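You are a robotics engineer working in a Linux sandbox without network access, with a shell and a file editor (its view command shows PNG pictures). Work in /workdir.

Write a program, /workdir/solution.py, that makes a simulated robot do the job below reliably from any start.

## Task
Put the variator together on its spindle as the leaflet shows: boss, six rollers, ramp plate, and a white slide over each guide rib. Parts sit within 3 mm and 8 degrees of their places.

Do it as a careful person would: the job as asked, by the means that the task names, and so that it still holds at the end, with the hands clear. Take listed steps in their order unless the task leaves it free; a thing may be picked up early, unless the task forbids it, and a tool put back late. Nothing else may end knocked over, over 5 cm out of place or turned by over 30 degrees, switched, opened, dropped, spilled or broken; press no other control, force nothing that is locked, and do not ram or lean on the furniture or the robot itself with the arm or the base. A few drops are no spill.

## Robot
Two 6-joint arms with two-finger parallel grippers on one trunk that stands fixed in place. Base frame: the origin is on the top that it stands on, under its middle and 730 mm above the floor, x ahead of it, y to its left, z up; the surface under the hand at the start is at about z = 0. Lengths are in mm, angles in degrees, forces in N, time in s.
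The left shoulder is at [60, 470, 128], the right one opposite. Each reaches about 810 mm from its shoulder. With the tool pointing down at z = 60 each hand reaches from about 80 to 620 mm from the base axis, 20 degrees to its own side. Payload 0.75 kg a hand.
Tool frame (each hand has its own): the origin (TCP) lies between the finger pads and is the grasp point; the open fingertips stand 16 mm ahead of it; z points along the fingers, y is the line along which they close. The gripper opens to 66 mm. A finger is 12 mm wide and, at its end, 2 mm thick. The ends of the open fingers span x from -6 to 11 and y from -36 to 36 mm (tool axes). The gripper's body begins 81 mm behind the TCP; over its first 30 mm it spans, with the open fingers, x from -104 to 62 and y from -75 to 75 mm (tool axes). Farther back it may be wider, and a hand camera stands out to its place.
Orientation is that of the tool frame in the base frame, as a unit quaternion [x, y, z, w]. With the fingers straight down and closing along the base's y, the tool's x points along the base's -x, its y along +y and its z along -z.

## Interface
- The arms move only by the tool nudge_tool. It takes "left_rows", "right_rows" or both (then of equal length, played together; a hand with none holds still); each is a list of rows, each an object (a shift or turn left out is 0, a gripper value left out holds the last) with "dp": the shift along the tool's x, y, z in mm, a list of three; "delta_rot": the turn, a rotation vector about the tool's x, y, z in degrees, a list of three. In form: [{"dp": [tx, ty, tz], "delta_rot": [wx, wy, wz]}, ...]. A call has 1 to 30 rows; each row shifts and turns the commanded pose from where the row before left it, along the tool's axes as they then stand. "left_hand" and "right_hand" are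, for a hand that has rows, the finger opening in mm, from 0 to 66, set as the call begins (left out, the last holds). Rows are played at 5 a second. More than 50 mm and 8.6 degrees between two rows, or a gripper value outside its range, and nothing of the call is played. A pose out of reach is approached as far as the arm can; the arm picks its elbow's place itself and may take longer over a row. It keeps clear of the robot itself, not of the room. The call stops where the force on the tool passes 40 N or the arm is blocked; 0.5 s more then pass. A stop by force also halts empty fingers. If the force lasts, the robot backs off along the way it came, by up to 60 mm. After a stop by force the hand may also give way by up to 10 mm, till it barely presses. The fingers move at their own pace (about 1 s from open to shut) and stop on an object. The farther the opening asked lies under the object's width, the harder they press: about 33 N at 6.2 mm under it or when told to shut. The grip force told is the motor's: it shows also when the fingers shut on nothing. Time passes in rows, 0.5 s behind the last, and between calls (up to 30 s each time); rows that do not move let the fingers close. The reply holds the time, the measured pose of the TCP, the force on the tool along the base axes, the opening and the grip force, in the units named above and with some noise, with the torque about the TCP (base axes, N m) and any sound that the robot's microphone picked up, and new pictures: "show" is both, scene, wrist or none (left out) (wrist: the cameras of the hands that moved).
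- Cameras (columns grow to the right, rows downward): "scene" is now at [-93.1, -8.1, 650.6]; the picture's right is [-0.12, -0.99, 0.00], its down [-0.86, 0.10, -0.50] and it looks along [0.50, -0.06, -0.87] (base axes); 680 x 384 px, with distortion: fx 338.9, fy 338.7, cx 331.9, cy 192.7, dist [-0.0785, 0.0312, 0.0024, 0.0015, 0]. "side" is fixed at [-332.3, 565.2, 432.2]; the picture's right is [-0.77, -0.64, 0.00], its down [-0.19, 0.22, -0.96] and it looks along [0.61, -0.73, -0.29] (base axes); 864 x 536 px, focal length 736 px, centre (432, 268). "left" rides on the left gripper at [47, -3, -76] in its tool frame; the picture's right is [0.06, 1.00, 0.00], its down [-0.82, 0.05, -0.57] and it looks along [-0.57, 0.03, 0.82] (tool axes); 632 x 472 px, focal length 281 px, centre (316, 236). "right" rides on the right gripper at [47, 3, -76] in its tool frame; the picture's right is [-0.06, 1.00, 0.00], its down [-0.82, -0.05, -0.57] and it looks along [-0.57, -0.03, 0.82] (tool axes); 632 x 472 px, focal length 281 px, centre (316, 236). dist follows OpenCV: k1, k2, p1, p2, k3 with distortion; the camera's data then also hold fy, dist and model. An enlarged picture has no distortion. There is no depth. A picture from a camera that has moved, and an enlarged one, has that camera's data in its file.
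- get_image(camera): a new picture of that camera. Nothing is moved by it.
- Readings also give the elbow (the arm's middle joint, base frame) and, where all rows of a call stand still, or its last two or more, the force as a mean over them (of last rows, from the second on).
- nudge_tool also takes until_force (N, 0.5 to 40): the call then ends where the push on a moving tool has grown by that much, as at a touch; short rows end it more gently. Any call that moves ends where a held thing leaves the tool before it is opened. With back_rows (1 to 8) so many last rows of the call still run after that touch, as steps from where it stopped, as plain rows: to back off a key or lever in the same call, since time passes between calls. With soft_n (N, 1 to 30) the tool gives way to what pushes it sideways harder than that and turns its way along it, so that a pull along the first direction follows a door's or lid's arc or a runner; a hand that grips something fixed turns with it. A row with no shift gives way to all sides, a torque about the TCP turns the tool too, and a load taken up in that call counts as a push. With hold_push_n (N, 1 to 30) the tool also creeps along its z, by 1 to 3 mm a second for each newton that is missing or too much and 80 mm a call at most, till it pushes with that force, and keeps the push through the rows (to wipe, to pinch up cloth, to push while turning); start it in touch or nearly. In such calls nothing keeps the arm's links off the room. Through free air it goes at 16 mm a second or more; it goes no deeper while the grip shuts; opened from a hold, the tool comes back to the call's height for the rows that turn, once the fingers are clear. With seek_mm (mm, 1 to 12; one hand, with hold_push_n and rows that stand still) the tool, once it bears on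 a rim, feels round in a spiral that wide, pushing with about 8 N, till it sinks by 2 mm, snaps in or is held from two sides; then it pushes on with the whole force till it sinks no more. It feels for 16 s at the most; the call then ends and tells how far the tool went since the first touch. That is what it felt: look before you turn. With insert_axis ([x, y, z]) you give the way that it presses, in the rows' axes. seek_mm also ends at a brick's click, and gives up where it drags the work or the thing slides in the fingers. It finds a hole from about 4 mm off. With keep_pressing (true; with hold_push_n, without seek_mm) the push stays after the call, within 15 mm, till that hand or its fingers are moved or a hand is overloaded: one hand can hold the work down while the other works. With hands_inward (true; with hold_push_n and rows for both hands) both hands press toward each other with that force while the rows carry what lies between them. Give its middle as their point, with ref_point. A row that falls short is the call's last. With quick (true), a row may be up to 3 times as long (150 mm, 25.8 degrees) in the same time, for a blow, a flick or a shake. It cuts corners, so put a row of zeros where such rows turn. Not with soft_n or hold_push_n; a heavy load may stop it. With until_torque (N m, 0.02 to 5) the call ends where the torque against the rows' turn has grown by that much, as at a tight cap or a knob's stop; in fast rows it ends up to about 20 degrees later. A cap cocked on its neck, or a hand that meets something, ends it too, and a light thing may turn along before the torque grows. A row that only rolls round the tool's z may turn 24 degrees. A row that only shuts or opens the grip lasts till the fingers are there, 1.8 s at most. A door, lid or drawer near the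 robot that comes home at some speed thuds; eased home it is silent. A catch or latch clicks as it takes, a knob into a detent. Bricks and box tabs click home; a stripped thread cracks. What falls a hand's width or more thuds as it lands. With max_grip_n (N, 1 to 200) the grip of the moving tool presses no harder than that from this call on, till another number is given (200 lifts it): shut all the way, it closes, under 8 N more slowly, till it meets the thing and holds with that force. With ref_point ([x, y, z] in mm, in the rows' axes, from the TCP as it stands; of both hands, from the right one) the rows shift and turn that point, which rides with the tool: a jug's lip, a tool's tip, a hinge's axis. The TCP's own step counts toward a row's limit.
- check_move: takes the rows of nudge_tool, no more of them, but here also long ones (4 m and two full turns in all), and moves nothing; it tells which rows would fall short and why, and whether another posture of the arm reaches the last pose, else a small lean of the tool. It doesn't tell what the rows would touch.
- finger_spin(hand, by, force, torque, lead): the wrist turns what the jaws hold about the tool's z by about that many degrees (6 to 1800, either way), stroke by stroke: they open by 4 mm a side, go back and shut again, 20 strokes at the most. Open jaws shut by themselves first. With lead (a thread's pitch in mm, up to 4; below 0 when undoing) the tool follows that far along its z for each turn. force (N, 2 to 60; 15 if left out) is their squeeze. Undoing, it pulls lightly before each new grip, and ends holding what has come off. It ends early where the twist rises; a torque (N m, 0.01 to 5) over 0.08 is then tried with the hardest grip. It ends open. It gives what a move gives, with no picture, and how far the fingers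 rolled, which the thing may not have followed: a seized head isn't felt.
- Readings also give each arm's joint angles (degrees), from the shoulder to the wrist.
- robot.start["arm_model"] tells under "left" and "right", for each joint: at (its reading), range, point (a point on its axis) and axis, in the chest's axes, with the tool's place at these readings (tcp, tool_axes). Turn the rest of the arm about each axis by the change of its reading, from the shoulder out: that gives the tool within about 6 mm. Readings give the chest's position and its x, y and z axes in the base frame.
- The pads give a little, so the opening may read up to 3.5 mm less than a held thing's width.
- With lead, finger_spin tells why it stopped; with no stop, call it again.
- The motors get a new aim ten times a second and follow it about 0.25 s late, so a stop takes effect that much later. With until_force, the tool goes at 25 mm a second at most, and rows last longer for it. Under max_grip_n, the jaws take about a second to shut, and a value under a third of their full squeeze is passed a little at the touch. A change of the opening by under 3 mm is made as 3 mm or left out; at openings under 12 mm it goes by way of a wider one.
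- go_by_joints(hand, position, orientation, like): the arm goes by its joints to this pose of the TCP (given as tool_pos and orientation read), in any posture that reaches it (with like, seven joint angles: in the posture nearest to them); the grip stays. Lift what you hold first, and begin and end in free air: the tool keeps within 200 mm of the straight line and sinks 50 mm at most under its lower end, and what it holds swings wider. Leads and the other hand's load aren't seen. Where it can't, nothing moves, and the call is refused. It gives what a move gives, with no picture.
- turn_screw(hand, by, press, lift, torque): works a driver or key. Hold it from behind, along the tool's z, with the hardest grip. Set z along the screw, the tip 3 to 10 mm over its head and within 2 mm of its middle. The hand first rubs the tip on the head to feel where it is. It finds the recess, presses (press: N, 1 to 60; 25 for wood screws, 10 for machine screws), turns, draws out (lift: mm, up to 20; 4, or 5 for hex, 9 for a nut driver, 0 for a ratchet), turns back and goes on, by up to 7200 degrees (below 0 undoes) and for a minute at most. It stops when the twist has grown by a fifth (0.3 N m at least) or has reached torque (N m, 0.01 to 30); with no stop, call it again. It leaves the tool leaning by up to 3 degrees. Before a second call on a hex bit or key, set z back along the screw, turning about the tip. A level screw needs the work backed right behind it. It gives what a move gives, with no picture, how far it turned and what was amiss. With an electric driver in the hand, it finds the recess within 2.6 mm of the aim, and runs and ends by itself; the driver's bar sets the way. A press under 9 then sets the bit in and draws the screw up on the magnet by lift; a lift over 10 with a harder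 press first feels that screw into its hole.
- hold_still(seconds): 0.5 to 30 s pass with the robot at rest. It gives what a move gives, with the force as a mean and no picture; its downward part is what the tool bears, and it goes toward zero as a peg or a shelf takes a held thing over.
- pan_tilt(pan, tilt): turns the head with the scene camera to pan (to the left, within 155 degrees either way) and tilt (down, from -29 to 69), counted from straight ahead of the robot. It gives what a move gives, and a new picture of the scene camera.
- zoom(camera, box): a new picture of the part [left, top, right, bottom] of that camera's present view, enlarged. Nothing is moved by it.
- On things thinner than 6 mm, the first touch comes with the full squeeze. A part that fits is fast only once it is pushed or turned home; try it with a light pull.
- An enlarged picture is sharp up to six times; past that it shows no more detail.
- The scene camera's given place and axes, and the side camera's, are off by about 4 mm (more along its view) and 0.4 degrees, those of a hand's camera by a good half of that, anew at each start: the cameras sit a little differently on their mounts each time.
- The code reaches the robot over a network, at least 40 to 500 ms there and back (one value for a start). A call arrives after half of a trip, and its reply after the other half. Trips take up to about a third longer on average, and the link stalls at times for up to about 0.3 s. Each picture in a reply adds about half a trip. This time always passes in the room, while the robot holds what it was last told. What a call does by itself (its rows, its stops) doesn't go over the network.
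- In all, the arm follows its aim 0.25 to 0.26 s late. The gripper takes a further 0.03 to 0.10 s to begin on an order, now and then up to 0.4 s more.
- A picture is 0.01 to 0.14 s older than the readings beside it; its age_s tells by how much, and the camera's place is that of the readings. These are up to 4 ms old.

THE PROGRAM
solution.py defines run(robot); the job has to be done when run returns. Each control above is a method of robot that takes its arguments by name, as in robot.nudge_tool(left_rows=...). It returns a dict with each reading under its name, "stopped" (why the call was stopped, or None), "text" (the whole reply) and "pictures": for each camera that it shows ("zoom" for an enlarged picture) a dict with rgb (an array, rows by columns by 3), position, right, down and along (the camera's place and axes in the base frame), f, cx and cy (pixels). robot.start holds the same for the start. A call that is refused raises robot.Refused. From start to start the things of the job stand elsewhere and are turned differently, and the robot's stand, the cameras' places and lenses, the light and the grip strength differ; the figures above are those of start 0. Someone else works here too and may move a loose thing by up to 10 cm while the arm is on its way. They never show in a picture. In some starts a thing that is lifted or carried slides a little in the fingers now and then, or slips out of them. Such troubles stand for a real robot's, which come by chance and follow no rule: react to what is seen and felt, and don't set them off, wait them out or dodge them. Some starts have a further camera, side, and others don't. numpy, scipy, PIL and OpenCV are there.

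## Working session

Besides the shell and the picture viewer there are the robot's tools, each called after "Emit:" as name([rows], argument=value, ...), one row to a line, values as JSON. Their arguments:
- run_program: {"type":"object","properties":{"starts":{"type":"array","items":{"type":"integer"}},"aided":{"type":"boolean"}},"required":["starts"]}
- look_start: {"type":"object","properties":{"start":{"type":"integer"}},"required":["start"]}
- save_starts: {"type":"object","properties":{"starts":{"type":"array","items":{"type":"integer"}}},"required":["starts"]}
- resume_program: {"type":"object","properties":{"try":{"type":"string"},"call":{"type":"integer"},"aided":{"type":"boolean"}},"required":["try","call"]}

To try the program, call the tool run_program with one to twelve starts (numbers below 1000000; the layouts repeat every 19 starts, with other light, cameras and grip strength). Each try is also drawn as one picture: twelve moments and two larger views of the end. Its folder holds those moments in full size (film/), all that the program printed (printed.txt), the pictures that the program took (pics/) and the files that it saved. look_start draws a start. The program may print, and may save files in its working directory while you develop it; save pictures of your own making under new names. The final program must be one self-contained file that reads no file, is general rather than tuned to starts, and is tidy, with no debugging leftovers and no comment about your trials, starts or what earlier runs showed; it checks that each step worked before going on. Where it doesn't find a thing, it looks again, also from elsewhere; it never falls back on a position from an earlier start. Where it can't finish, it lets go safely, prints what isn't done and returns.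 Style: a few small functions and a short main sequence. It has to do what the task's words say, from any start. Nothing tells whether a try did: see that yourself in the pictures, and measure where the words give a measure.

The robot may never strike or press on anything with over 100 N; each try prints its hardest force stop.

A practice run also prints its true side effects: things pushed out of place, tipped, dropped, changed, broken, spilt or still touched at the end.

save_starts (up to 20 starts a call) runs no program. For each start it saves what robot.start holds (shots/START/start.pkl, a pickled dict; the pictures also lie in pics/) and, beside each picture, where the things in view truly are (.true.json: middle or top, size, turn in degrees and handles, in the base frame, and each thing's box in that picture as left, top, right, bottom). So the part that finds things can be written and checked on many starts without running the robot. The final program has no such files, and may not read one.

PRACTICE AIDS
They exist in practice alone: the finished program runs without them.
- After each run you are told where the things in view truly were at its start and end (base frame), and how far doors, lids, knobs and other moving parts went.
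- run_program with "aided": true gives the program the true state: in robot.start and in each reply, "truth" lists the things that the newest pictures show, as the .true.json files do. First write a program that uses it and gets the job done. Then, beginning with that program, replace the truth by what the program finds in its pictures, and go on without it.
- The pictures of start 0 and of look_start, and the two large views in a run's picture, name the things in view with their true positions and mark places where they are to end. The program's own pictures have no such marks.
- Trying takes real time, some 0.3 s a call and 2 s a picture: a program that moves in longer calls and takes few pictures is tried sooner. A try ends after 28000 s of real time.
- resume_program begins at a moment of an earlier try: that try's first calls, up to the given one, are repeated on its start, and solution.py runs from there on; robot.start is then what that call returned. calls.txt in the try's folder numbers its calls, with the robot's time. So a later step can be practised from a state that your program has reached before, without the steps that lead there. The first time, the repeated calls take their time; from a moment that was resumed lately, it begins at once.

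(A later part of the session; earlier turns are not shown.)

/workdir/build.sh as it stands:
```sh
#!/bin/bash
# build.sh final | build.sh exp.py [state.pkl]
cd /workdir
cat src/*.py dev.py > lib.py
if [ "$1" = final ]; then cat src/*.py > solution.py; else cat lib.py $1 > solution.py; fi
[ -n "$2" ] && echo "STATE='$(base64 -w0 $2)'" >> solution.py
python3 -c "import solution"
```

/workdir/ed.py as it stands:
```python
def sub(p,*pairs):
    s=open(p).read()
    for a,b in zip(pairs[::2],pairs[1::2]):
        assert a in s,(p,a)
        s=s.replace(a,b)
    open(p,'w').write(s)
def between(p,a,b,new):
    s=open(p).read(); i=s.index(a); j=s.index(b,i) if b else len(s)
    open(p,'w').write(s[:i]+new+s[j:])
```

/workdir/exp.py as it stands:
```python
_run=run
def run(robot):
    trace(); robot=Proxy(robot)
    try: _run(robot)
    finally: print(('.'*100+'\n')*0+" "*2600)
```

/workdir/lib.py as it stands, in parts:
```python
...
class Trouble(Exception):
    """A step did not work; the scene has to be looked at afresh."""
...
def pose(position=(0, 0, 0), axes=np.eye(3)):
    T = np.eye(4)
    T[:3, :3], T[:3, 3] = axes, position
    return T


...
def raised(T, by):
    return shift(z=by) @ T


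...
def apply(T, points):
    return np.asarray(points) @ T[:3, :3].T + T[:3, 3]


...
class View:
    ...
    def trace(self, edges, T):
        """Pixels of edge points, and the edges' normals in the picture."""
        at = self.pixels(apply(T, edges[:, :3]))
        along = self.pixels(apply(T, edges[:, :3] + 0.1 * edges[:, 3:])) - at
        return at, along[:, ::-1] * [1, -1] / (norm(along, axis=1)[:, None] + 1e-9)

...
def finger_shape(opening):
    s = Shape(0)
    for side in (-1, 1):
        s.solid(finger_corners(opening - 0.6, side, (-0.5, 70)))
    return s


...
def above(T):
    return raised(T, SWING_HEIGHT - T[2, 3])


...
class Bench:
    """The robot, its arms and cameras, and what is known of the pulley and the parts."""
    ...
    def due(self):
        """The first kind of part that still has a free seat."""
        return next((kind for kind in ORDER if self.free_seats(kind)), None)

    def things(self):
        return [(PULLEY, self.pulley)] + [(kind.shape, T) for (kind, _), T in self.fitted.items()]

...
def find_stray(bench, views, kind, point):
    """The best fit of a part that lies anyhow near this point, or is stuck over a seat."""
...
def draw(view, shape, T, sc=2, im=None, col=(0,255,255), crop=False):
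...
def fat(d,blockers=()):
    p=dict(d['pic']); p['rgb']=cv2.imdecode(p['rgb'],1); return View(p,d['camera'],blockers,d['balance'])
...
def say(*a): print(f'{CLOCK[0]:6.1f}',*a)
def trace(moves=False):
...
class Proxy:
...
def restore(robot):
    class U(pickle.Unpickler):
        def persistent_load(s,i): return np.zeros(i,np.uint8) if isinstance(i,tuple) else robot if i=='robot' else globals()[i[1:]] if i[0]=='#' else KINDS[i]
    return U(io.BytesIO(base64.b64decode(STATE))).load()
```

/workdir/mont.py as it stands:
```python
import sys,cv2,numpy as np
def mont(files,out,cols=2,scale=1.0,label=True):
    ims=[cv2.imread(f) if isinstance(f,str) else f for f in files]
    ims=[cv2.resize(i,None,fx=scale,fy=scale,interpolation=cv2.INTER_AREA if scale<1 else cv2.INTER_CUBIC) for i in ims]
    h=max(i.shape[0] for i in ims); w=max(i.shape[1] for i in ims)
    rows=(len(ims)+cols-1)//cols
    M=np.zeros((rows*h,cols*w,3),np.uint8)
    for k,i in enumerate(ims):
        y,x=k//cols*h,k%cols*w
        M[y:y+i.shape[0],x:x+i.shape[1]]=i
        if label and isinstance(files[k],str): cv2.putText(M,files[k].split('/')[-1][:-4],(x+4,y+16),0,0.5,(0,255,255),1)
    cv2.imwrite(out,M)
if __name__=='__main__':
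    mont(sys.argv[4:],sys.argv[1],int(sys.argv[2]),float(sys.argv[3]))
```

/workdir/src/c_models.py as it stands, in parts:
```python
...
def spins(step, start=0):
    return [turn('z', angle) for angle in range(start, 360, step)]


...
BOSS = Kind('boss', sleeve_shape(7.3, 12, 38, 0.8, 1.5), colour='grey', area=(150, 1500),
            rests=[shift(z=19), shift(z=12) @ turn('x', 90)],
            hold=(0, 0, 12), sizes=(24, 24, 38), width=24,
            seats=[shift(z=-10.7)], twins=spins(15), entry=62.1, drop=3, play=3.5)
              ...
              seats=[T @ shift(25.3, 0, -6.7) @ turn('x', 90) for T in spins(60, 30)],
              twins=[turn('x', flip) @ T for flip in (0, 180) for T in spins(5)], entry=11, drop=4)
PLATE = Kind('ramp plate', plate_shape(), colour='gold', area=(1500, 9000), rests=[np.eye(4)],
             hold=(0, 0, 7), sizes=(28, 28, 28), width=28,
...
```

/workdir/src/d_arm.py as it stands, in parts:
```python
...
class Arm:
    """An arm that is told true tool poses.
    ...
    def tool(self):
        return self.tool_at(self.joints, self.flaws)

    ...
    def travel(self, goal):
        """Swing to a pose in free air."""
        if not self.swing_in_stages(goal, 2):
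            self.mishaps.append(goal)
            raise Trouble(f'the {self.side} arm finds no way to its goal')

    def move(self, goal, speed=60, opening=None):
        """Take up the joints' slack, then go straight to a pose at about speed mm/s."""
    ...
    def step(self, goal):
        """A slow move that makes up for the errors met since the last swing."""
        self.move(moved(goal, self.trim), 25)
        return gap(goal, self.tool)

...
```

```bash
cd /workdir && grep -B4 -A3 "do not get down" runs/042_start13/printed.txt | grep -v "^Setback" | cut -c1-170; echo; grep -B5 -A8 "!! .*not closed" runs/042_start106/printed.txt | cut -c1-170;  echo; grep -B12 -A3 "PLAN roller.*ASTRAY" runs/042_start103/printed.txt | cut -c1-170
```

```text
 552.5   recognise slide 0.70 [413. -24.   8.] rest 0
 552.5 PLAN slide [413. -24.   8.] rest 0  left yaw -39 lean 10 w 16 cost 23.0 -> seat None [170.  35.   8.] lean 10 cost 1.8
 558.8   sight_part # 55 0.71 gap [ 1.66 -0.67 -2.42 -0.45 -0.68 -0.27]
 585.9    approach False [-1.93  3.96 -1.64]
 585.9   !! advance the fingers do not get down to the slide
 590.6   recognise slide 0.71 [414. -23.   8.] rest 0
 590.6 PLAN slide [414. -23.   8.] rest 0  left yaw -39 lean 20 w 16 cost 22.0 -> seat None [170.  35.   8.] lean 20 cost 2.8
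 596.6   sight_part # 56 0.77 gap [ 1.71 -0.97 -2.12 -0.55 -0.92 -0.41]
 625.6    approach False [-1.8   4.38 -1.09]
 625.6   !! advance the fingers do not get down to the slide
 630.4   recognise slide 0.72 [416. -21.   8.] rest 0
 630.4 PLAN slide [416. -21.   8.] rest 0  right yaw 51 lean 10 w 15 cost 23.6 -> seat None [170.  35.   8.] lean 10 cost 1.8
 636.7   sight_part # 57 0.50 gap [ 0.21  0.07 -0.43 -0.78  0.43  0.24]

 671.3    sink False [-0.55 -0.46  2.44] [-1.1  1.8 14.4]
 679.6   recognise slide 0.69 [170.  35.   7.] rest 0
 679.6 PLAN slide [170.  35.   7.] rest 0  right yaw 1 lean 0 w 16 cost 1.2 -> seat 2 [ 339. -113.   61.] lean 0 cost 5.1
 686.6   sight_part # 56 0.59 gap [ 0.46 -0.83 -2.03  0.15 -0.45 -0.71]
 692.1    approach True [0.98 0.2  0.77]
 695.3   !! advance the fingers have not closed on the slide
Setback: the fingers have not closed on the slide
 700.1   recognise slide 0.61 [149. 113.   8.] rest 3
 700.1   recognise slide 0.69 [456.  99.   8.] rest 0
 700.1 PLAN slide [456.  99.   8.] rest 0  left yaw 175 lean 0 w 16 cost 1.5 -> seat None [170.   5.   8.] lean 0 cost 0.9
 711.1   sight_part # 57 0.68 gap [ 0.37  0.13 -1.4  -0.03  0.15 -0.74]
 722.8    approach True [0.61 0.45 0.75]
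 740.3    approach True [0.64 0.45 1.14]
 741.6    sink True [-0.49 -0.3  -0.54] [ 0.7 -1.2  2. ]

 494.3    approach True [ 0.34 -0.25  0.17]
 495.9    sink True [-0.69 -1.48 -0.18] [-2.9 -3.8  6.3]
 504.9   pulley_error # 38 0.78 gap [ 0.14 -0.22 -0.03 -0.01 -0.    0.03]
 509.8   pulley_error # 39 0.77 gap [ 0.26  0.08  0.04 -0.01 -0.01  0.03]
 509.8   seated roller True 0.53 0.53 [-0.5 -0.7  0.1  0.5  0.4  0. ]
 509.8   seated roller False 0.38 0.38 [ 0.1  0.2 -0.   1.4  0.7 -0. ]
 509.8   seated roller True 0.53 0.53 [-0.6  0.9  0.4 -2.6  0.5 -0. ]
 509.8   seated roller True 0.54 0.54 [ 1.   0.6  0.   1.6  0.8 -0. ]
 509.8   seated roller True 0.50 0.50 [ 0.1  0.5 -0.6  1.1 -0.  -0. ]
 509.8   seated roller True 0.54 0.54 [ 1.1 -0.4 -0.5 -1.3 -0.4 -0. ]
 509.8   stray roller [324. -54.  57.] 0.50 [322.6 -50.3  45.3] [0.87 0.49 0.06] # [40, 41]
 509.8   seated boss True 0.62 0.62 [-0.1 -0.5 -0.  -1.2  0.4 -0. ]
 514.2 PLAN roller [323. -50.  45.] rest 0 ASTRAY right yaw 119 lean 10 w 14 cost 14.5 -> seat None [170.  35.   9.] lean 10 cost 1.9
 523.1    approach True [-0.49 -0.26 -1.41]
 536.5    approach True [-0.21  1.4   0.87]
 538.7    sink False [-1.31  0.62  2.47] [0.1 0.3 8.7]
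```

```bash
cd /workdir && grep -h "seated roller False" runs/03[4-9]*/printed.txt runs/04*/printed.txt | awk '{print $6, $0}' | sort -r | cut -c1-100 | head -24; echo; grep -h "seated roller True" runs/03[4-9]*/printed.txt runs/04*/printed.txt | awk '{print $6}' | sort | uniq -c | head -8;  awk '$1>741' runs/042_start106/printed.txt | grep -E "PLAN|recog|!!|sight_part" | cut -c1-150 | head -20
```

```text
0.38  509.8   seated roller False 0.38 0.38 [ 0.1  0.2 -0.   1.4  0.7 -0. ]
0.15  362.2   seated roller False 0.16 0.15 [-0.5 -3.   0.4 -0.   2.  -0. ]
0.11  113.7   seated roller False 0.37 0.11 [ 0.2 -0.6 -0.2 -1.4 -0.9  0. ]
0.10  552.9   seated roller False 0.32 0.10 [ 0.4  1.8  0.8 -3.3  0.3  0. ]
0.10  384.3   seated roller False 0.35 0.10 [ 0.3  1.6  0.6 -2.6 -1.7 -0. ]
0.10  384.3   seated roller False 0.32 0.10 [ 0.2 -1.3  0.2 -1.  -0.2  0. ]
0.10  183.5   seated roller False 0.35 0.10 [ 0.1 -1.3 -0.2  4.7 -0.1  0. ]
0.10  113.7   seated roller False 0.34 0.10 [ 0.4  1.4 -0.1 -1.   1.4 -0. ]
0.10  113.7   seated roller False 0.34 0.10 [ 0.  -0.4  0.1  2.3 -0.4 -0. ]
0.09  384.3   seated roller False 0.31 0.09 [-0.2  0.4  0.3 -1.6  0.1 -0. ]
0.09  253.5   seated roller False 0.30 0.09 [ 0.4 -1.3  0.1  0.3  0.4  0. ]
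0.09  183.5   seated roller False 0.29 0.09 [-0.2 -1.2 -0.2  1.1 -1.2  0. ]
0.09  183.5   seated roller False 0.29 0.09 [ 0.6 -1.5  0.1 -0.2  0.8  0. ]
0.09  183.5   seated roller False 0.29 0.09 [ 0.1  0.3 -0.   1.  -4.4  0. ]
0.09  113.7   seated roller False 0.30 0.09 [-0.5 -1.  -0.2  1.  -0.4  0. ]
0.09  113.7   seated roller False 0.30 0.09 [ 0.3 -1.6  0.1  0.1  2.  -0. ]
0.09  113.7   seated roller False 0.29 0.09 [ 0.1  0.3 -0.   0.9 -4.4 -0. ]
0.08  448.4   seated roller False 0.28 0.08 [-0.1 -1.3  0.3 -2.   0.7  0. ]
0.08  407.6   seated roller False 0.27 0.08 [ 0.4 -1.3  0.2 -0.4  0.4  0. ]
0.08  253.5   seated roller False 0.28 0.08 [ 0.2  0.7  0.1  0.4 -4.   0. ]

      2 0.41
      2 0.44
      1 0.45
      4 0.46
      1 0.47
      5 0.48
      3 0.49
      7 0.50
 749.4   recognise slide 0.71 [169.   5.   8.] rest 0
 749.4 PLAN slide [169.   5.   8.] rest 0  right yaw -150 lean 0 w 16 cost 1.0 -> seat 2 [ 339. -113.   61.] lean 0 cost 5.1
 757.2   sight_part # 58 0.57 gap [ 0.22 -0.84  0.41 -0.6   0.86  0.51]
 848.8   recognise slide 0.61 [149. 113.   8.] rest 3
 848.8 PLAN slide [149. 113.   8.] rest 3  left yaw -92 lean 0 w 15 cost 1.9 -> seat None [170.  35.   8.] lean 0 cost 1.1
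 856.1   sight_part # 67 0.57 gap [-0.17 -0.43  0.12 -0.55  0.4  -0.29]
 886.2   recognise slide 0.51 [170.  36.   8.] rest 3
 886.2 PLAN slide [170.  36.   8.] rest 3  left yaw 151 lean -35 w 15 cost 10.8 -> seat None [ 110. -160.    8.] lean 55 cost 6.4
 894.4   sight_part # 68 0.61 gap [-0.39  0.37 -0.05  0.27 -0.83 -0.73]
 930.4   recognise slide 0.83 [ 111. -160.    8.] rest 0
 930.4 PLAN slide [ 111. -160.    8.] rest 0  right yaw 149 lean 0 w 16 cost 3.3 -> seat 1 [303. -51.  61.] lean 0 cost 6.9
 937.2   sight_part # 69 0.59 gap [ 0.38 -1.14 -0.9   0.16  0.79  1.58]
```

```bash
cd /workdir && awk '$2>660 && $2<701' runs/042_start106/calls.txt | tr '\n' ';'; ls runs/042_start106/state*; awk '$1>600 && $1<680' runs/042_start106/printed.txt | cut -c1-170; python3 mont.py v/a.png 2 1 runs/042_start106/056_sight_part.jpg runs/042_start106/067_sight_part.jpg
```

```text
413 661.3 s go_by_joints;414 665.9 s nudge_tool;415 667.4 s nudge_tool;416 668.9 s nudge_tool;417 670.2 s nudge_tool;418 671.3 s nudge_tool;419 673.3 s nudge_tool;420 675.6 s nudge_tool;421 677.5 s nudge_tool;422 679.6 s go_by_joints;423 679.8 s zoom;424 680.2 s zoom;425 682.2 s check_move;426 684.3 s go_by_joints;427 686.6 s nudge_tool;428 686.9 s zoom;429 689.0 s nudge_tool;430 690.5 s nudge_tool;431 692.1 s nudge_tool;432 693.6 s nudge_tool;433 695.3 s nudge_tool;434 698.0 s nudge_tool;435 700.1 s go_by_joints;436 700.3 s zoom;437 700.7 s zoom;runs/042_start106/state_123.pkl
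runs/042_start106/state_167.pkl
runs/042_start106/state_190.pkl
runs/042_start106/state_217.pkl
runs/042_start106/state_245.pkl
runs/042_start106/state_268.pkl
runs/042_start106/state_291.pkl
runs/042_start106/state_325.pkl
runs/042_start106/state_392.pkl
runs/042_start106/state_421.pkl
runs/042_start106/state_462.pkl
runs/042_start106/state_521.pkl
runs/042_start106/state_543.pkl
runs/042_start106/state_568.pkl
runs/042_start106/state_637.pkl
runs/042_start106/state_67.pkl
runs/042_start106/state_94.pkl
 617.3    approach True [-0.82 -0.57 -2.75]
 621.3    sink True [-0.6  -0.44  2.11] [-1.3 -0.3  3.8]
 628.1   recognise slide 0.69 [407. 113.   8.] rest 0
 628.1 PLAN slide [407. 113.   8.] rest 0  left yaw 89 lean 0 w 15 cost 1.0 -> seat None [170.  35.   8.] lean 0 cost 1.0
 635.7   sight_part # 55 0.60 gap [ 0.47  0.05  1.01 -0.04  0.55 -1.12]
 653.2    approach True [ 0.82  0.24 -0.77]
 668.9    approach True [-0.18 -0.54  1.26]
 671.3    sink False [-0.55 -0.46  2.44] [-1.1  1.8 14.4]
 679.6   recognise slide 0.69 [170.  35.   7.] rest 0
 679.6 PLAN slide [170.  35.   7.] rest 0  right yaw 1 lean 0 w 16 cost 1.2 -> seat 2 [ 339. -113.   61.] lean 0 cost 5.1
```

View /workdir/v/a.png

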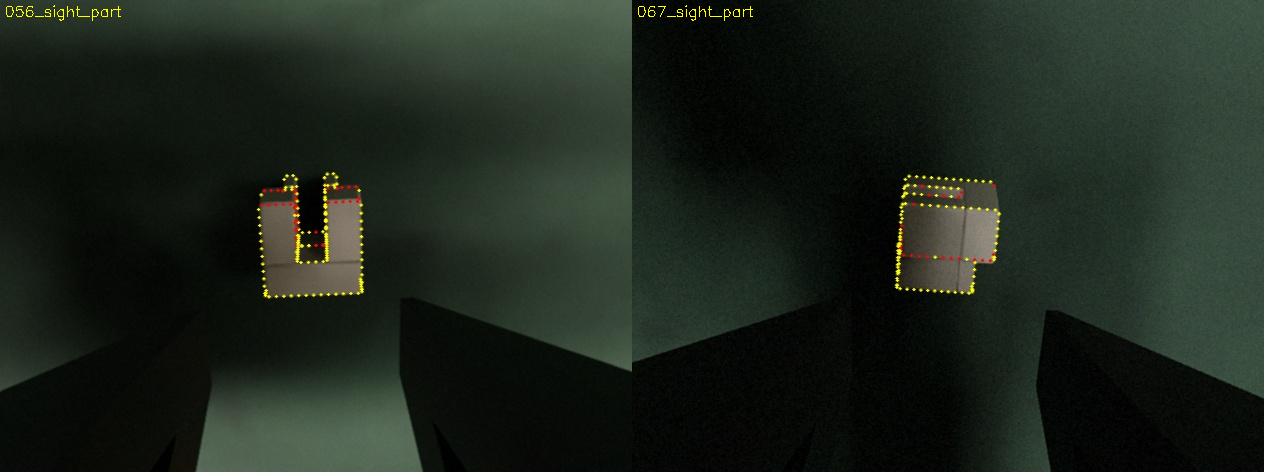

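```bash
cd /workdir && cat > exp2.py <<'E'
def run(robot):
    trace(True); robot=Proxy(robot); b=restore(robot)
    globals()['checkpoint']=lambda b:0
    g=Arm.grip; n=[0]
    def grip(s,o):
        def shot():
            n[0]+=1; cv2.imwrite(f'g{n[0]}.jpg',robot.get_image(camera=s.side)['pictures'][s.side]['rgb'][:,:,::-1])
        shot(); g(s,o); say('grip',o,s.width,s.last['text'][-200:].replace('\n','|')); shot()
    Arm.grip=grip
    globals()['insert']=lambda *a:0
    try: step(b)
    except Trouble as t: print(t)
    print(" "*2600)
E
./build.sh exp2.py runs/042_start106/state_421.pkl
```

```text
(no output)
```

Emit:
resume_program(try="042_start106", call=421)

```text
start 106: the program ran to its end; ended at 696 s after 16 calls; force stops 0; side effects: none; picture: runs/045_start106/film.png
truly, at the start (base frame, mm): variator boss middle [396.0, 4.0, 19.0], turned 52.0 degrees; ramp plate middle [438.0, -277.0, 7.0], turned 103.0 degrees; roller weight middle [196.0, 102.0, 9.0], turned -82.0 degrees; roller weight middle [413.0, -137.0, 9.0], turned -129.0 degrees; roller weight middle [482.0, -57.0, 9.0], turned 138.0 degrees; roller weight middle [148.0, -104.0, 9.0], turned 112.0 degrees; roller weight middle [213.0, 41.0, 9.0], turned -108.0 degrees; roller weight middle [455.0, -146.0, 9.0], turned -100.0 degrees; plate slide middle [455.0, 101.0, 8.0], turned 175.0 degrees; plate slide middle [406.0, 116.0, 8.0], turned -2.0 degrees; plate slide middle [268.0, 7.0, 8.0], turned 170.0 degrees; new float middle [272.0, 135.0, 11.0], turned -90.0 degrees; cracked float middle [427.0, 230.0, 11.0], turned -90.0 degrees; roller holder middle [292.0, -245.0, 5.0], turned -90.0 degrees; bowl nut middle [327.0, 365.0, 7.0], turned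 -90.0 degrees; jet baffle middle [267.0, 360.0, 5.0], turned -90.0 degrees
truly, at the end (base frame, mm): variator boss middle [337.0, -70.0, 39.0], turned -175.0 degrees; ramp plate middle [336.0, -70.0, 65.0], turned 29.0 degrees; roller weight middle [350.0, -93.0, 43.0], turned 120.0 degrees; roller weight middle [351.0, -47.0, 43.0], turned -120.0 degrees; roller weight middle [312.0, -69.0, 43.0], turned 0.0 degrees; roller weight middle [362.0, -70.0, 43.0], turned 0.0 degrees; roller weight middle [324.0, -48.0, 43.0], turned -60.0 degrees; roller weight middle [324.0, -91.0, 43.0], turned 60.0 degrees; plate slide middle [455.0, 101.0, 8.0], turned 175.0 degrees; plate slide middle [147.0, 115.0, 8.0], turned 177.0 degrees; plate slide middle [374.0, -49.0, 62.0], turned 30.0 degrees; new float middle [272.0, 135.0, 11.0], turned -90.0 degrees; float bowl middle [282.0, 430.0, 22.0], turned -90.0 degrees; jet baffle middle [267.0, 360.0, 5.0], turned -90.0 degrees; bowl nut middle [327.0, 365.0, 7.0], turned -90.0 degrees; scrap tray middle [412.0, 370.0, 12.0], turned -90.0 degrees
```

```bash
cd /workdir && cut -c1-320 runs/045_start106/printed.txt | head -30; ls runs/045_start106
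```

```text
 679.6   recognise slide 0.69 [170.  35.   8.] rest 0
 679.6 PLAN slide [170.  35.   8.] rest 0  right yaw 1 lean 0 w 16 cost 1.2 -> seat 2 [ 339. -113.   61.] lean 0 cost 5.1
 686.5     move 60 [172.9  35.3  70.5] off [-1.81 -1.53 -0.72  0.25] F [0.3 0.5 2.2] w 23.8
 686.5   sight_part # 1 0.60 gap [ 0.34 -0.91 -1.21  0.17 -0.85 -0.7 ]
 688.9     move 25 [172.8  34.4  50.5] off [-0.3  -1.3  -3.4  -0.01] F [-0.5 -1.9  1.5] w 23.8
 690.2     move 25 [173.   35.2  38.2] off [-1.63  0.12 -2.26 -0.08] F [-0.1  1.7  2. ] w 23.8
 691.5     move 25 [173.9  34.7  26.8] off [-1.19 -0.49 -2.1   0.26] F [-0.1  2.2  2.1] w 23.8
 691.5    approach True [ 0.14 -0.25  0.82]
 693.4 grip 0 0.0 , 319.0]|right joints allow a turn about the tool's z of: [100.0, -250.0]|chest position: [0.0, 0.0, 127.9]|chest axes: [[1.0, 0.0, 0.0], [0.0, 1.0, 0.0], [0.0, 0.0, 1.0]]|head pan, tilt: [-8.0, 60.0]
 695.8 grip 24 24.1 , 319.0]|right joints allow a turn about the tool's z of: [100.0, -250.0]|chest position: [0.0, 0.0, 127.9]|chest axes: [[1.0, 0.0, 0.0], [0.0, 1.0, 0.0], [0.0, 0.0, 1.0]]|head pan, tilt: [-8.0, 60.0]
 695.8   !! advance the fingers have not closed on the slide
the fingers have not closed on the slide
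                                                                                                                                                                                                                                                                                                                                
001_sight_part.jpg
calls.txt
film
film.png
g1.jpg
g2.jpg
g3.jpg
g4.jpg
pics
printed.txt
solution.py
```

```bash
cd /workdir && python3 mont.py v/a.png 2 0.8 runs/045_start106/g1.jpg runs/045_start106/g2.jpg
```

```text
(no output)
```

View /workdir/v/a.png

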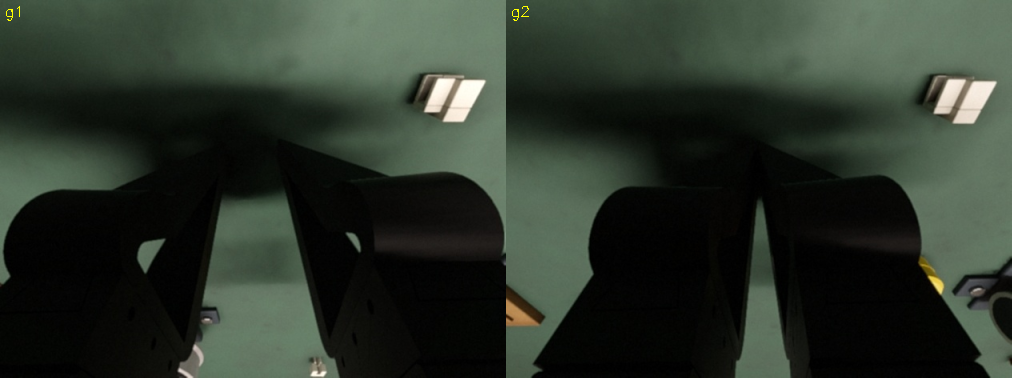

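```bash
cd /workdir && python3 - <<'E'
from ed import *
sub('src/c_models.py',"for T in spins(5)], entry=11, drop=4)","for T in spins(5)],\n              entry=11, drop=4, sure=0.3)")
E
cat > exp4.py <<'E'
_run=run; _insert=insert
def run(robot):
    trace(); robot=Proxy(robot)
    if 'STATE' in globals(): b=restore(robot); globals()['Bench']=lambda r:b
    rng=np.random.default_rng(int(abs(robot.start['right_tool_pos'][0])*10)+SEED); count={}
    def insert(bench,drop):
        arm,kind,held=bench.right,bench.load.part.kind,bench.load.held
        count[kind]=n=count.get(kind,0)+1
        if n not in DROPS.get(kind.name,()): return _insert(bench,drop)
        T=above(drop.target@inv(held)); u=rng.random()
        if u<0.75:
            A=arm.tool; d=(A-T)[:3,3]; s=min(1,rng.uniform(15,140)/norm(d)); T=pose(d*s)@T
            arm.travel(T)
        else:
            arm.travel(T); arm.move(raised(drop.target,kind.entry+rng.uniform(5,30))@inv(held))
        say('DROP',kind.name,(inv(bench.pulley)@arm.tool@held)[:3,3].round())
        arm.grip(kind.width+10); arm.grip(0); raise Trouble('dropped on purpose')
    globals()['insert']=insert
    try:
        bench=Bench(robot); bad=0
        for _ in range(STEPS):
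            try:
                if step(bench) or bench.due() not in UNTIL or bad>5: break
            except Trouble as t:
                print('Setback:',t); bad+=1
                for arm in bench.arms: arm.mishaps.append(arm.tool)
        print('END',bench.due() and bench.due().name)
    finally: print(" "*2600)
SEED=0; STEPS=60; DROPS={'boss':(1,2)}; UNTIL=(BOSS,)
E
./build.sh exp4.py
```

```text
(no output)
```

Emit:
run_program(starts=[0,1,2,4,5,9])

```text
start 0: the program ran to its end; ended at 488 s after 328 calls; force stops 0; side effects: none; picture: runs/046_start0/film.png
truly, at the start (base frame, mm): variator boss middle [425.0, 161.0, 19.0], turned 76.0 degrees; ramp plate middle [179.0, -15.0, 7.0], turned 63.0 degrees; roller weight middle [157.0, -126.0, 9.0], turned 132.0 degrees; roller weight middle [374.0, -191.0, 9.0], turned -39.0 degrees; roller weight middle [371.0, -275.0, 9.0], turned -8.0 degrees; roller weight middle [248.0, -138.0, 9.0], turned -14.0 degrees; roller weight middle [416.0, -149.0, 9.0], turned -101.0 degrees; roller weight middle [193.0, -132.0, 9.0], turned -103.0 degrees; plate slide middle [436.0, -223.0, 8.0], turned 89.0 degrees; plate slide middle [399.0, 76.0, 8.0], turned -41.0 degrees; plate slide middle [319.0, -2.0, 8.0], turned 101.0 degrees; new float middle [272.0, 135.0, 11.0], turned -90.0 degrees; roller holder middle [292.0, -245.0, 5.0], turned -90.0 degrees; cracked float middle [427.0, 230.0, 11.0], turned -90.0 degrees; leaflet middle [601.0, -186.0, 133.0], turned -88.0 degrees; jet baffle middle [267.0, 360.0, 5.0], turned -90.0 degrees
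truly, at the end (base frame, mm): variator boss middle [337.0, -70.0, 39.0], turned 15.0 degrees; ramp plate middle [179.0, -15.0, 7.0], turned 63.0 degrees; roller weight middle [157.0, -126.0, 9.0], turned 132.0 degrees; roller weight middle [374.0, -191.0, 9.0], turned -39.0 degrees; roller weight middle [371.0, -275.0, 9.0], turned -8.0 degrees; roller weight middle [248.0, -138.0, 9.0], turned -14.0 degrees; roller weight middle [416.0, -149.0, 9.0], turned -101.0 degrees; roller weight middle [193.0, -132.0, 9.0], turned -103.0 degrees; plate slide middle [436.0, -223.0, 8.0], turned 89.0 degrees; plate slide middle [399.0, 76.0, 8.0], turned -41.0 degrees; plate slide middle [319.0, -2.0, 8.0], turned 101.0 degrees; roller holder middle [292.0, -245.0, 5.0], turned -90.0 degrees; new float middle [272.0, 135.0, 11.0], turned -90.0 degrees; float bowl middle [282.0, 430.0, 22.0], turned -90.0 degrees; jet baffle middle [267.0, 360.0, 5.0], turned -90.0 degrees; bowl nut middle [327.0, 365.0, 7.0], turned -90.0 degrees

start 1: the program ran to its end; ended at 153 s after 119 calls; force stops 0; side effects: none; picture: runs/046_start1/film.png
truly, at the start (base frame, mm): variator boss middle [444.0, 33.0, 19.0], turned 123.0 degrees; ramp plate middle [429.0, -413.0, 7.0], turned -131.0 degrees; roller weight middle [321.0, -430.0, 9.0], turned 3.0 degrees; roller weight middle [205.0, -337.0, 17.0], turned 92.0 degrees; roller weight middle [259.0, -221.0, 17.0], turned 106.0 degrees; roller weight middle [398.0, -297.0, 7.0], turned -143.0 degrees; roller weight middle [437.0, -181.0, 9.0], turned -141.0 degrees; roller weight middle [272.0, -59.0, 9.0], turned -64.0 degrees; plate slide middle [181.0, -70.0, 8.0], turned -23.0 degrees; plate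 slide middle [231.0, -150.0, 8.0], turned 34.0 degrees; plate slide middle [438.0, -59.0, 8.0], turned -151.0 degrees; rocker carrier middle [395.0, 482.0, 21.0], turned -90.0 degrees; float bowl middle [282.0, 380.0, 22.0], turned -90.0 degrees; scrap tray middle [412.0, 320.0, 12.0], turned -90.0 degrees; lapped cylinder head middle [340.0, 666.0, 76.0], turned -90.0 degrees; roller holder middle [245.0, -285.0, 5.0], turned -91.0 degrees
truly, at the end (base frame, mm): variator boss middle [337.0, -119.0, 39.0], turned -30.0 degrees; ramp plate middle [429.0, -413.0, 7.0], turned -131.0 degrees; roller weight middle [321.0, -430.0, 9.0], turned 3.0 degrees; roller weight middle [205.0, -337.0, 17.0], turned 92.0 degrees; roller weight middle [259.0, -221.0, 17.0], turned 106.0 degrees; roller weight middle [398.0, -297.0, 7.0], turned -143.0 degrees; roller weight middle [437.0, -181.0, 9.0], turned -141.0 degrees; roller weight middle [350.0, -141.0, 43.0], turned -60.0 degrees; plate slide middle [181.0, -70.0, 8.0], turned -23.0 degrees; plate slide middle [231.0, -150.0, 8.0], turned 34.0 degrees; plate slide middle [438.0, -59.0, 8.0], turned -151.0 degrees; roller holder middle [245.0, -285.0, 5.0], turned -91.0 degrees; float bowl middle [282.0, 380.0, 22.0], turned -90.0 degrees; new float middle [272.0, 85.0, 11.0], turned -90.0 degrees; jet baffle middle [267.0, 310.0, 5.0], turned -90.0 degrees; bowl nut middle [327.0, 315.0, 7.0], turned -90.0 degrees

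start 2: the program ran to its end; ended at 3104 s after 3265 calls; force stops 0; side effects: none; picture: runs/046_start2/film.png
truly, at the start (base frame, mm): variator boss middle [374.0, -209.0, 19.0], turned 41.0 degrees; ramp plate middle [174.0, -210.0, 7.0], turned -173.0 degrees; roller weight middle [264.0, -23.0, 9.0], turned 132.0 degrees; roller weight middle [232.0, 56.0, 9.0], turned 81.0 degrees; roller weight middle [428.0, -70.0, 9.0], turned 94.0 degrees; roller weight middle [432.0, -153.0, 9.0], turned 136.0 degrees; roller weight middle [425.0, -20.0, 9.0], turned -75.0 degrees; roller weight middle [390.0, -281.0, 9.0], turned 129.0 degrees; plate slide middle [439.0, 28.0, 8.0], turned -155.0 degrees; plate slide middle [367.0, 57.0, 8.0], turned -116.0 degrees; plate slide middle [330.0, 58.0, 8.0], turned -40.0 degrees; new float middle [272.0, 135.0, 11.0], turned -90.0 degrees; roller holder middle [292.0, -245.0, 5.0], turned -90.0 degrees; cracked float middle [427.0, 230.0, 11.0], turned -90.0 degrees; leaflet middle [614.0, -214.0, 133.0], turned -89.0 degrees; bowl nut middle [327.0, 365.0, 7.0], turned -90.0 degrees
truly, at the end (base frame, mm): variator boss middle [352.0, -110.0, 59.0], turned 169.0 degrees; ramp plate middle [174.0, -210.0, 7.0], turned -173.0 degrees; roller weight middle [264.0, -23.0, 9.0], turned 132.0 degrees; roller weight middle [232.0, 56.0, 9.0], turned 81.0 degrees; roller weight middle [428.0, -70.0, 9.0], turned 94.0 degrees; roller weight middle [432.0, -153.0, 9.0], turned 136.0 degrees; roller weight middle [425.0, -20.0, 9.0], turned -75.0 degrees; roller weight middle [390.0, -281.0, 9.0], turned 129.0 degrees; plate slide middle [439.0, 28.0, 8.0], turned -155.0 degrees; plate slide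 middle [367.0, 57.0, 8.0], turned -116.0 degrees; plate slide middle [330.0, 58.0, 8.0], turned -40.0 degrees; float bowl middle [282.0, 430.0, 22.0], turned -90.0 degrees; jet baffle middle [267.0, 360.0, 5.0], turned -90.0 degrees; bowl nut middle [327.0, 365.0, 7.0], turned -90.0 degrees; scrap tray middle [412.0, 370.0, 12.0], turned -90.0 degrees; roller holder middle [292.0, -245.0, 5.0], turned -90.0 degrees

start 4: the program ran to its end; ended at 2618 s after 2930 calls; force stops 0; side effects: none; picture: runs/046_start4/film.png
truly, at the start (base frame, mm): variator boss middle [226.0, 56.0, 19.0], turned 77.0 degrees; ramp plate middle [419.0, -219.0, 7.0], turned -9.0 degrees; roller weight middle [261.0, -20.0, 9.0], turned -49.0 degrees; roller weight middle [445.0, 6.0, 9.0], turned 50.0 degrees; roller weight middle [422.0, -115.0, 9.0], turned 135.0 degrees; roller weight middle [383.0, -140.0, 9.0], turned 178.0 degrees; roller weight middle [450.0, -49.0, 9.0], turned -17.0 degrees; roller weight middle [162.0, -374.0, 9.0], turned -105.0 degrees; plate slide middle [159.0, -52.0, 8.0], turned -19.0 degrees; plate slide middle [154.0, -116.0, 8.0], turned -130.0 degrees; plate slide middle [377.0, 143.0, 8.0], turned 7.0 degrees; new float middle [272.0, 135.0, 11.0], turned -90.0 degrees; roller holder middle [292.0, -245.0, 5.0], turned -90.0 degrees; cracked float middle [427.0, 230.0, 11.0], turned -90.0 degrees; bowl nut middle [327.0, 365.0, 7.0], turned -90.0 degrees; leaflet middle [619.0, -245.0, 133.0], turned -90.0 degrees
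truly, at the end (base frame, mm): variator boss middle [303.0, -74.0, 58.0], turned 102.0 degrees; ramp plate middle [419.0, -219.0, 7.0], turned -9.0 degrees; roller weight middle [261.0, -20.0, 9.0], turned -49.0 degrees; roller weight middle [445.0, 6.0, 9.0], turned 50.0 degrees; roller weight middle [422.0, -115.0, 9.0], turned 135.0 degrees; roller weight middle [383.0, -140.0, 9.0], turned 178.0 degrees; roller weight middle [450.0, -49.0, 9.0], turned -17.0 degrees; roller weight middle [162.0, -374.0, 9.0], turned -105.0 degrees; plate slide middle [159.0, -52.0, 8.0], turned -19.0 degrees; plate slide middle [154.0, -116.0, 8.0], turned -130.0 degrees; plate slide middle [377.0, 143.0, 8.0], turned 7.0 degrees; float bowl middle [282.0, 430.0, 22.0], turned -90.0 degrees; jet baffle middle [267.0, 360.0, 5.0], turned -90.0 degrees; bowl nut middle [327.0, 365.0, 7.0], turned -90.0 degrees; scrap tray middle [412.0, 370.0, 12.0], turned -90.0 degrees; roller holder middle [292.0, -245.0, 5.0], turned -90.0 degrees

start 5: the program ran to its end; ended at 3991 s after 2954 calls; force stops 0; side effects: none; picture: runs/046_start5/film.png
truly, at the start (base frame, mm): variator boss middle [243.0, 24.0, 19.0], turned 25.0 degrees; ramp plate middle [373.0, -273.0, 7.0], turned -10.0 degrees; roller weight middle [170.0, -125.0, 9.0], turned 168.0 degrees; roller weight middle [175.0, -338.0, 9.0], turned -138.0 degrees; roller weight middle [259.0, -290.0, 17.0], turned 96.0 degrees; roller weight middle [320.0, -337.0, 9.0], turned 150.0 degrees; roller weight middle [200.0, -81.0, 9.0], turned 41.0 degrees; roller weight middle [376.0, -90.0, 9.0], turned -37.0 degrees; plate slide middle [165.0, -186.0, 8.0], turned -137.0 degrees; plate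 slide middle [293.0, 89.0, 8.0], turned 99.0 degrees; plate slide middle [359.0, -155.0, 8.0], turned 18.0 degrees; float bowl middle [232.0, 430.0, 22.0], turned -90.0 degrees; rocker carrier middle [345.0, 532.0, 21.0], turned -90.0 degrees; roller holder middle [242.0, -245.0, 5.0], turned -90.0 degrees; bowl nut middle [277.0, 365.0, 7.0], turned -90.0 degrees; scrap tray middle [362.0, 370.0, 12.0], turned -90.0 degrees
truly, at the end (base frame, mm): variator boss middle [263.0, -40.0, 59.0], turned -117.0 degrees; ramp plate middle [373.0, -273.0, 7.0], turned -10.0 degrees; roller weight middle [170.0, -125.0, 9.0], turned 168.0 degrees; roller weight middle [175.0, -338.0, 9.0], turned -138.0 degrees; roller weight middle [259.0, -290.0, 17.0], turned 96.0 degrees; roller weight middle [320.0, -337.0, 9.0], turned 150.0 degrees; roller weight middle [200.0, -81.0, 9.0], turned 41.0 degrees; roller weight middle [376.0, -90.0, 9.0], turned -37.0 degrees; plate slide middle [165.0, -186.0, 8.0], turned -137.0 degrees; plate slide middle [293.0, 89.0, 8.0], turned 99.0 degrees; plate slide middle [359.0, -155.0, 8.0], turned 18.0 degrees; float bowl middle [232.0, 430.0, 22.0], turned -90.0 degrees; bowl nut middle [277.0, 365.0, 7.0], turned -90.0 degrees; jet baffle middle [217.0, 360.0, 5.0], turned -90.0 degrees; scrap tray middle [362.0, 370.0, 12.0], turned -90.0 degrees; rocker carrier middle [345.0, 532.0, 21.0], turned -90.0 degrees

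start 9: the program ran to its end; ended at 155 s after 121 calls; force stops 0; side effects: none; picture: runs/046_start9/film.png
truly, at the start (base frame, mm): variator boss middle [243.0, 62.0, 19.0], turned -86.0 degrees; ramp plate middle [449.0, -220.0, 7.0], turned -83.0 degrees; roller weight middle [181.0, -334.0, 9.0], turned -74.0 degrees; roller weight middle [237.0, -12.0, 9.0], turned -24.0 degrees; roller weight middle [343.0, -356.0, 9.0], turned 108.0 degrees; roller weight middle [166.0, -196.0, 9.0], turned -24.0 degrees; roller weight middle [336.0, 88.0, 9.0], turned 0.0 degrees; roller weight middle [503.0, -300.0, 9.0], turned -3.0 degrees; plate slide middle [444.0, 43.0, 8.0], turned 18.0 degrees; plate slide middle [446.0, 6.0, 8.0], turned -58.0 degrees; plate slide middle [221.0, -149.0, 8.0], turned -100.0 degrees; new float middle [272.0, 135.0, 11.0], turned -90.0 degrees; roller holder middle [292.0, -245.0, 5.0], turned -90.0 degrees; cracked float middle [427.0, 230.0, 11.0], turned -90.0 degrees; leaflet middle [631.0, -202.0, 133.0], turned -89.0 degrees; jet baffle middle [267.0, 360.0, 5.0], turned -90.0 degrees
truly, at the end (base frame, mm): variator boss middle [337.0, -70.0, 39.0], turned -4.0 degrees; ramp plate middle [449.0, -220.0, 7.0], turned -83.0 degrees; roller weight middle [181.0, -334.0, 9.0], turned -74.0 degrees; roller weight middle [237.0, -12.0, 9.0], turned -24.0 degrees; roller weight middle [343.0, -356.0, 9.0], turned 108.0 degrees; roller weight middle [363.0, -70.0, 43.0], turned 0.0 degrees; roller weight middle [336.0, 88.0, 9.0], turned 0.0 degrees; roller weight middle [503.0, -300.0, 9.0], turned -3.0 degrees; plate slide middle [444.0, 43.0, 8.0], turned 18.0 degrees; plate slide middle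 [446.0, 6.0, 8.0], turned -58.0 degrees; plate slide middle [221.0, -149.0, 8.0], turned -100.0 degrees; roller holder middle [292.0, -245.0, 5.0], turned -90.0 degrees; float bowl middle [282.0, 430.0, 22.0], turned -90.0 degrees; new float middle [272.0, 135.0, 11.0], turned -90.0 degrees; jet baffle middle [267.0, 360.0, 5.0], turned -90.0 degrees; bowl nut middle [327.0, 365.0, 7.0], turned -90.0 degrees
```

```bash
cd /workdir; for d in runs/046*; do echo "== $d"; grep -E "Setback|Not fitted|Traceback|DROP|PLAN|END" $d/printed.txt | cut -c1-150 | head -12; done
```

```text
== runs/046_start0
  55.8 PLAN boss [430. 160.  19.] rest 0  left yaw -60 lean 0 w 24 cost 1.0 -> seat None [275.  35.  19.] lean 0 cost 0.8
  97.1 PLAN boss [275.  36.  19.] rest 0  right yaw -150 lean 0 w 24 cost 1.6 -> seat 0 [341. -69.  39.] lean 0 cost 6.6
 129.5 DROP boss [-5. 61. 64.]
Setback: dropped on purpose
 145.8 PLAN boss [218.  16.  12.] rest 1  left yaw 166 lean -35 w 24 cost 24.6 -> seat None [ 110. -190.   19.] lean 55 cost 8.5
 197.3 PLAN boss [ 111. -190.   19.] rest 0  right yaw 75 lean -10 w 24 cost 3.3 -> seat None [275.  35.  19.] lean -10 cost 1.8
 233.4 PLAN boss [275.  34.  19.] rest 0  right yaw -150 lean 0 w 24 cost 1.5 -> seat 0 [341. -69.  39.] lean 0 cost 6.6
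 254.5 DROP boss [-7. 63. 62.]
Setback: dropped on purpose
 270.8 PLAN boss [259.  67.  12.] rest 1  left yaw -62 lean 0 w 24 cost 0.9 -> seat None [275.  35.  12.] lean 0 cost 0.9
 306.0 PLAN boss [274.  34.  12.] rest 1  left yaw 60 lean -35 w 24 cost 4.3 -> seat None [ 110. -190.   19.] lean 55 cost 6.0
 345.5 PLAN boss [ 110. -190.   19.] rest 0  right yaw 75 lean -10 w 24 cost 3.3 -> seat None [275.  35.  19.] lean -10 cost 1.8
== runs/046_start1
  49.5 PLAN boss [446.  34.  19.] rest 0  left yaw -45 lean 10 w 24 cost 2.2 -> seat None [170.  35.  19.] lean 10 cost 1.7
  82.8 PLAN boss [169.  35.  19.] rest 0  right yaw -60 lean 0 w 24 cost 1.0 -> seat 0 [ 340. -119.   39.] lean 0 cost 6.8
 108.6 DROP boss [ 1. -0. 66.]
Setback: dropped on purpose
 123.3 PLAN roller [275. -59.   9.] rest 0  right yaw 115 lean 0 w 14 cost 1.2 -> seat 4 [ 353. -141.   43.] lean -15 cost 7.9
END roller
== runs/046_start2
  62.4 PLAN boss [ 369. -210.   19.] rest 0  right yaw 45 lean 0 w 24 cost 1.4 -> seat 0 [333. -71.  39.] lean 0 cost 6.6
  82.6 DROP boss [ -8. -34.  58.]
Setback: dropped on purpose
Setback: no boss is seen that can be taken
Setback: no boss is seen that can be taken
Setback: no boss is seen that can be taken
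Setback: no boss is seen that can be taken
Setback: no boss is seen that can be taken
Setback: no boss is seen that can be taken
Setback: no boss is seen that can be taken
Setback: no boss is seen that can be taken
Setback: no boss is seen that can be taken
== runs/046_start4
  63.9 PLAN boss [220.  59.  19.] rest 0  left yaw -75 lean 0 w 24 cost 0.9 -> seat None [185.  35.  19.] lean 0 cost 0.9
  96.1 PLAN boss [184.  34.  19.] rest 0  right yaw -60 lean 0 w 24 cost 1.0 -> seat 0 [332. -66.  39.] lean 0 cost 6.6
 117.2 DROP boss [-62. 123.  60.]
Setback: dropped on purpose
 132.7 PLAN boss [217.   8.  19.] rest 0  right yaw -60 lean 0 w 24 cost 0.9 -> seat 0 [332. -66.  39.] lean 0 cost 6.6
Setback: the right arm was stopped (stopped in row 5 (right hand): the held thing left the tool; the commanded pose is now the measured one)
 168.2 PLAN boss [216.   8.  19.] rest 0  right yaw -165 lean 0 w 24 cost 0.9 -> seat 0 [332. -66.  39.] lean 0 cost 6.6
 187.5 DROP boss [-12.  21.  61.]
Setback: dropped on purpose
Setback: no boss is seen that can be taken
Setback: no boss is seen that can be taken
Setback: no boss is seen that can be taken
== runs/046_start5
  74.3 PLAN boss [236.  22.  19.] rest 0  right yaw -150 lean 0 w 24 cost 1.1 -> seat 0 [280. -72.  39.] lean 0 cost 6.7
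 101.7 DROP boss [-0. 33. 62.]
Setback: dropped on purpose
Setback: no boss is seen that can be taken
Setback: no boss is seen that can be taken
Setback: no boss is seen that can be taken
Setback: no boss is seen that can be taken
Setback: no boss is seen that can be taken
Setback: no boss is seen that can be taken
Setback: no boss is seen that can be taken
Setback: no boss is seen that can be taken
Setback: no boss is seen that can be taken
== runs/046_start9
  56.4 PLAN boss [260.  57.  19.] rest 0  left yaw -75 lean 0 w 24 cost 1.0 -> seat None [170.  35.  19.] lean 0 cost 1.0
  85.9 PLAN boss [169.  35.  19.] rest 0  right yaw -45 lean 0 w 24 cost 1.0 -> seat 0 [354. -75.  39.] lean 0 cost 6.6
 110.4 DROP boss [-0. -1. 78.]
Setback: dropped on purpose
 125.2 PLAN roller [ 183. -201.    9.] rest 0  right yaw -21 lean -20 w 14 cost 4.9 -> seat 5 [379. -76.  43.] lean 15 cost 7.8
END roller
```

```bash
cd /workdir && cat t7.py; for s in 2 4 5; do ls runs/046_start$s/close* | sort -t_ -k3 -n | head -3; done; cat > t13.py <<'E'
from lib import *
import sys,time,glob
ims=[]
for f in sys.argv[1:]:
    vs,tools,P,fitted=pickle.load(open(f,'rb'))
    b=Bench.__new__(Bench); b.pulley=P; b.fitted={}; b.strays=[]
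    views=[fat(v,[(finger_shape(66),T)]+b.things()) for v,T in zip(vs,tools)]
    res=[]; t=time.time()
    for T in spins(30):
        p=apply(P@T,(35,0,8)); fit=find_stray(b,views,BOSS,p)
        if fit.pose is not None: res.append(fit)
    res.sort(key=lambda r:-r.score); print(f,f'{time.time()-t:.0f}s')
    for r in res[:5]: print('  ',round(r.score,2),(r.pose-P)[:3,3].round(),r.pose[:3,2])
    ims.append(np.hstack([draw(v,BOSS.shape,res[0].pose,1) for v in views]))
cv2.imwrite('v/a.png',cv2.resize(np.vstack(ims),None,fx=.8,fy=.8))
E
```

```text
from lib import *
import sys,lib
def load_close(f):
    vs,tools,W,fitted=pickle.load(open(f,'rb'))
    class R: start=pickle.load(open('shots/1/start.pkl','rb'))
    b=Bench(R); b.pulley=W; b.fitted={(KINDS[k],n):W@KINDS[k].seats[n] for k,n in fitted}
    return b,[fat(v,[(finger_shape(66),T)]+b.things()) for v,T in zip(vs,tools)]
if __name__=='__main__':
    os.chdir('/workdir'); files=[os.path.abspath(f) for f in sys.argv[2:]]; data=[load_close(f) for f in files]; os.chdir('v'); trace()
    for f,(b,views) in zip(files,data):
        lib.close_views=lambda bench:views; t=time.time(); print(f); lib.inspect(b,KINDS[sys.argv[1]]); print('strays',len(b.strays),round(time.time()-t))
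runs/046_start2/close_67.pkl
runs/046_start2/close_118.pkl
runs/046_start2/close_174.pkl
runs/046_start4/close_94.pkl
runs/046_start4/close_118.pkl
runs/046_start4/close_142.pkl
runs/046_start5/close_68.pkl
runs/046_start5/close_114.pkl
runs/046_start5/close_164.pkl
```

```bash
cd /workdir && python3 t13.py runs/046_start2/close_67.pkl runs/046_start4/close_142.pkl runs/046_start5/close_68.pkl runs/046_start4/close_94.pkl
```

```text
runs/046_start2/close_67.pkl 23s
   0.48 [ 15. -39.  10.] [-0.   -0.97  0.22]
   0.39 [-16. -28.   8.] [-0.52 -0.8   0.3 ]
   0.35 [22. 26.  2.] [0.55 0.72 0.43]
   0.34 [-27.  27.   2.] [-0.87 -0.49 -0.09]
   0.33 [-30.  -0.   8.] [-0.93  0.05  0.37]
runs/046_start4/close_142.pkl 22s
   0.39 [ 10. -36.   2.] [0.86 0.51 0.07]
   0.38 [-13. -31.   1.] [-0.29 -0.88  0.38]
   0.38 [22. 26.  2.] [-0.56 -0.71 -0.41]
   0.38 [-27.  27.   1.] [-0.87 -0.49 -0.09]
   0.37 [-8. 37.  3.] [-0.87 -0.5   0.01]
runs/046_start5/close_68.pkl 22s
   0.68 [-24.  30.   9.] [ 0.79 -0.56 -0.23]
   0.36 [-14. -27.  14.] [ 0.51  0.8  -0.3 ]
   0.35 [16. 27.  9.] [0.37 0.93 0.09]
   0.33 [-30.  -4.   7.] [-0.93 -0.06  0.36]
   0.32 [31.  9. 17.] [ 0.01 -1.   -0.  ]
runs/046_start4/close_94.pkl 22s
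   0.4 [22. 26.  2.] [0.57 0.71 0.42]
   0.4 [-12. -32.   1.] [-0.29 -0.88  0.38]
   0.4 [-27.  27.   1.] [0.87 0.49 0.09]
   0.37 [ 10. -36.   3.] [0.86 0.51 0.07]
   0.34 [-29.  -0.  10.] [ 0.91 -0.08 -0.41]
```

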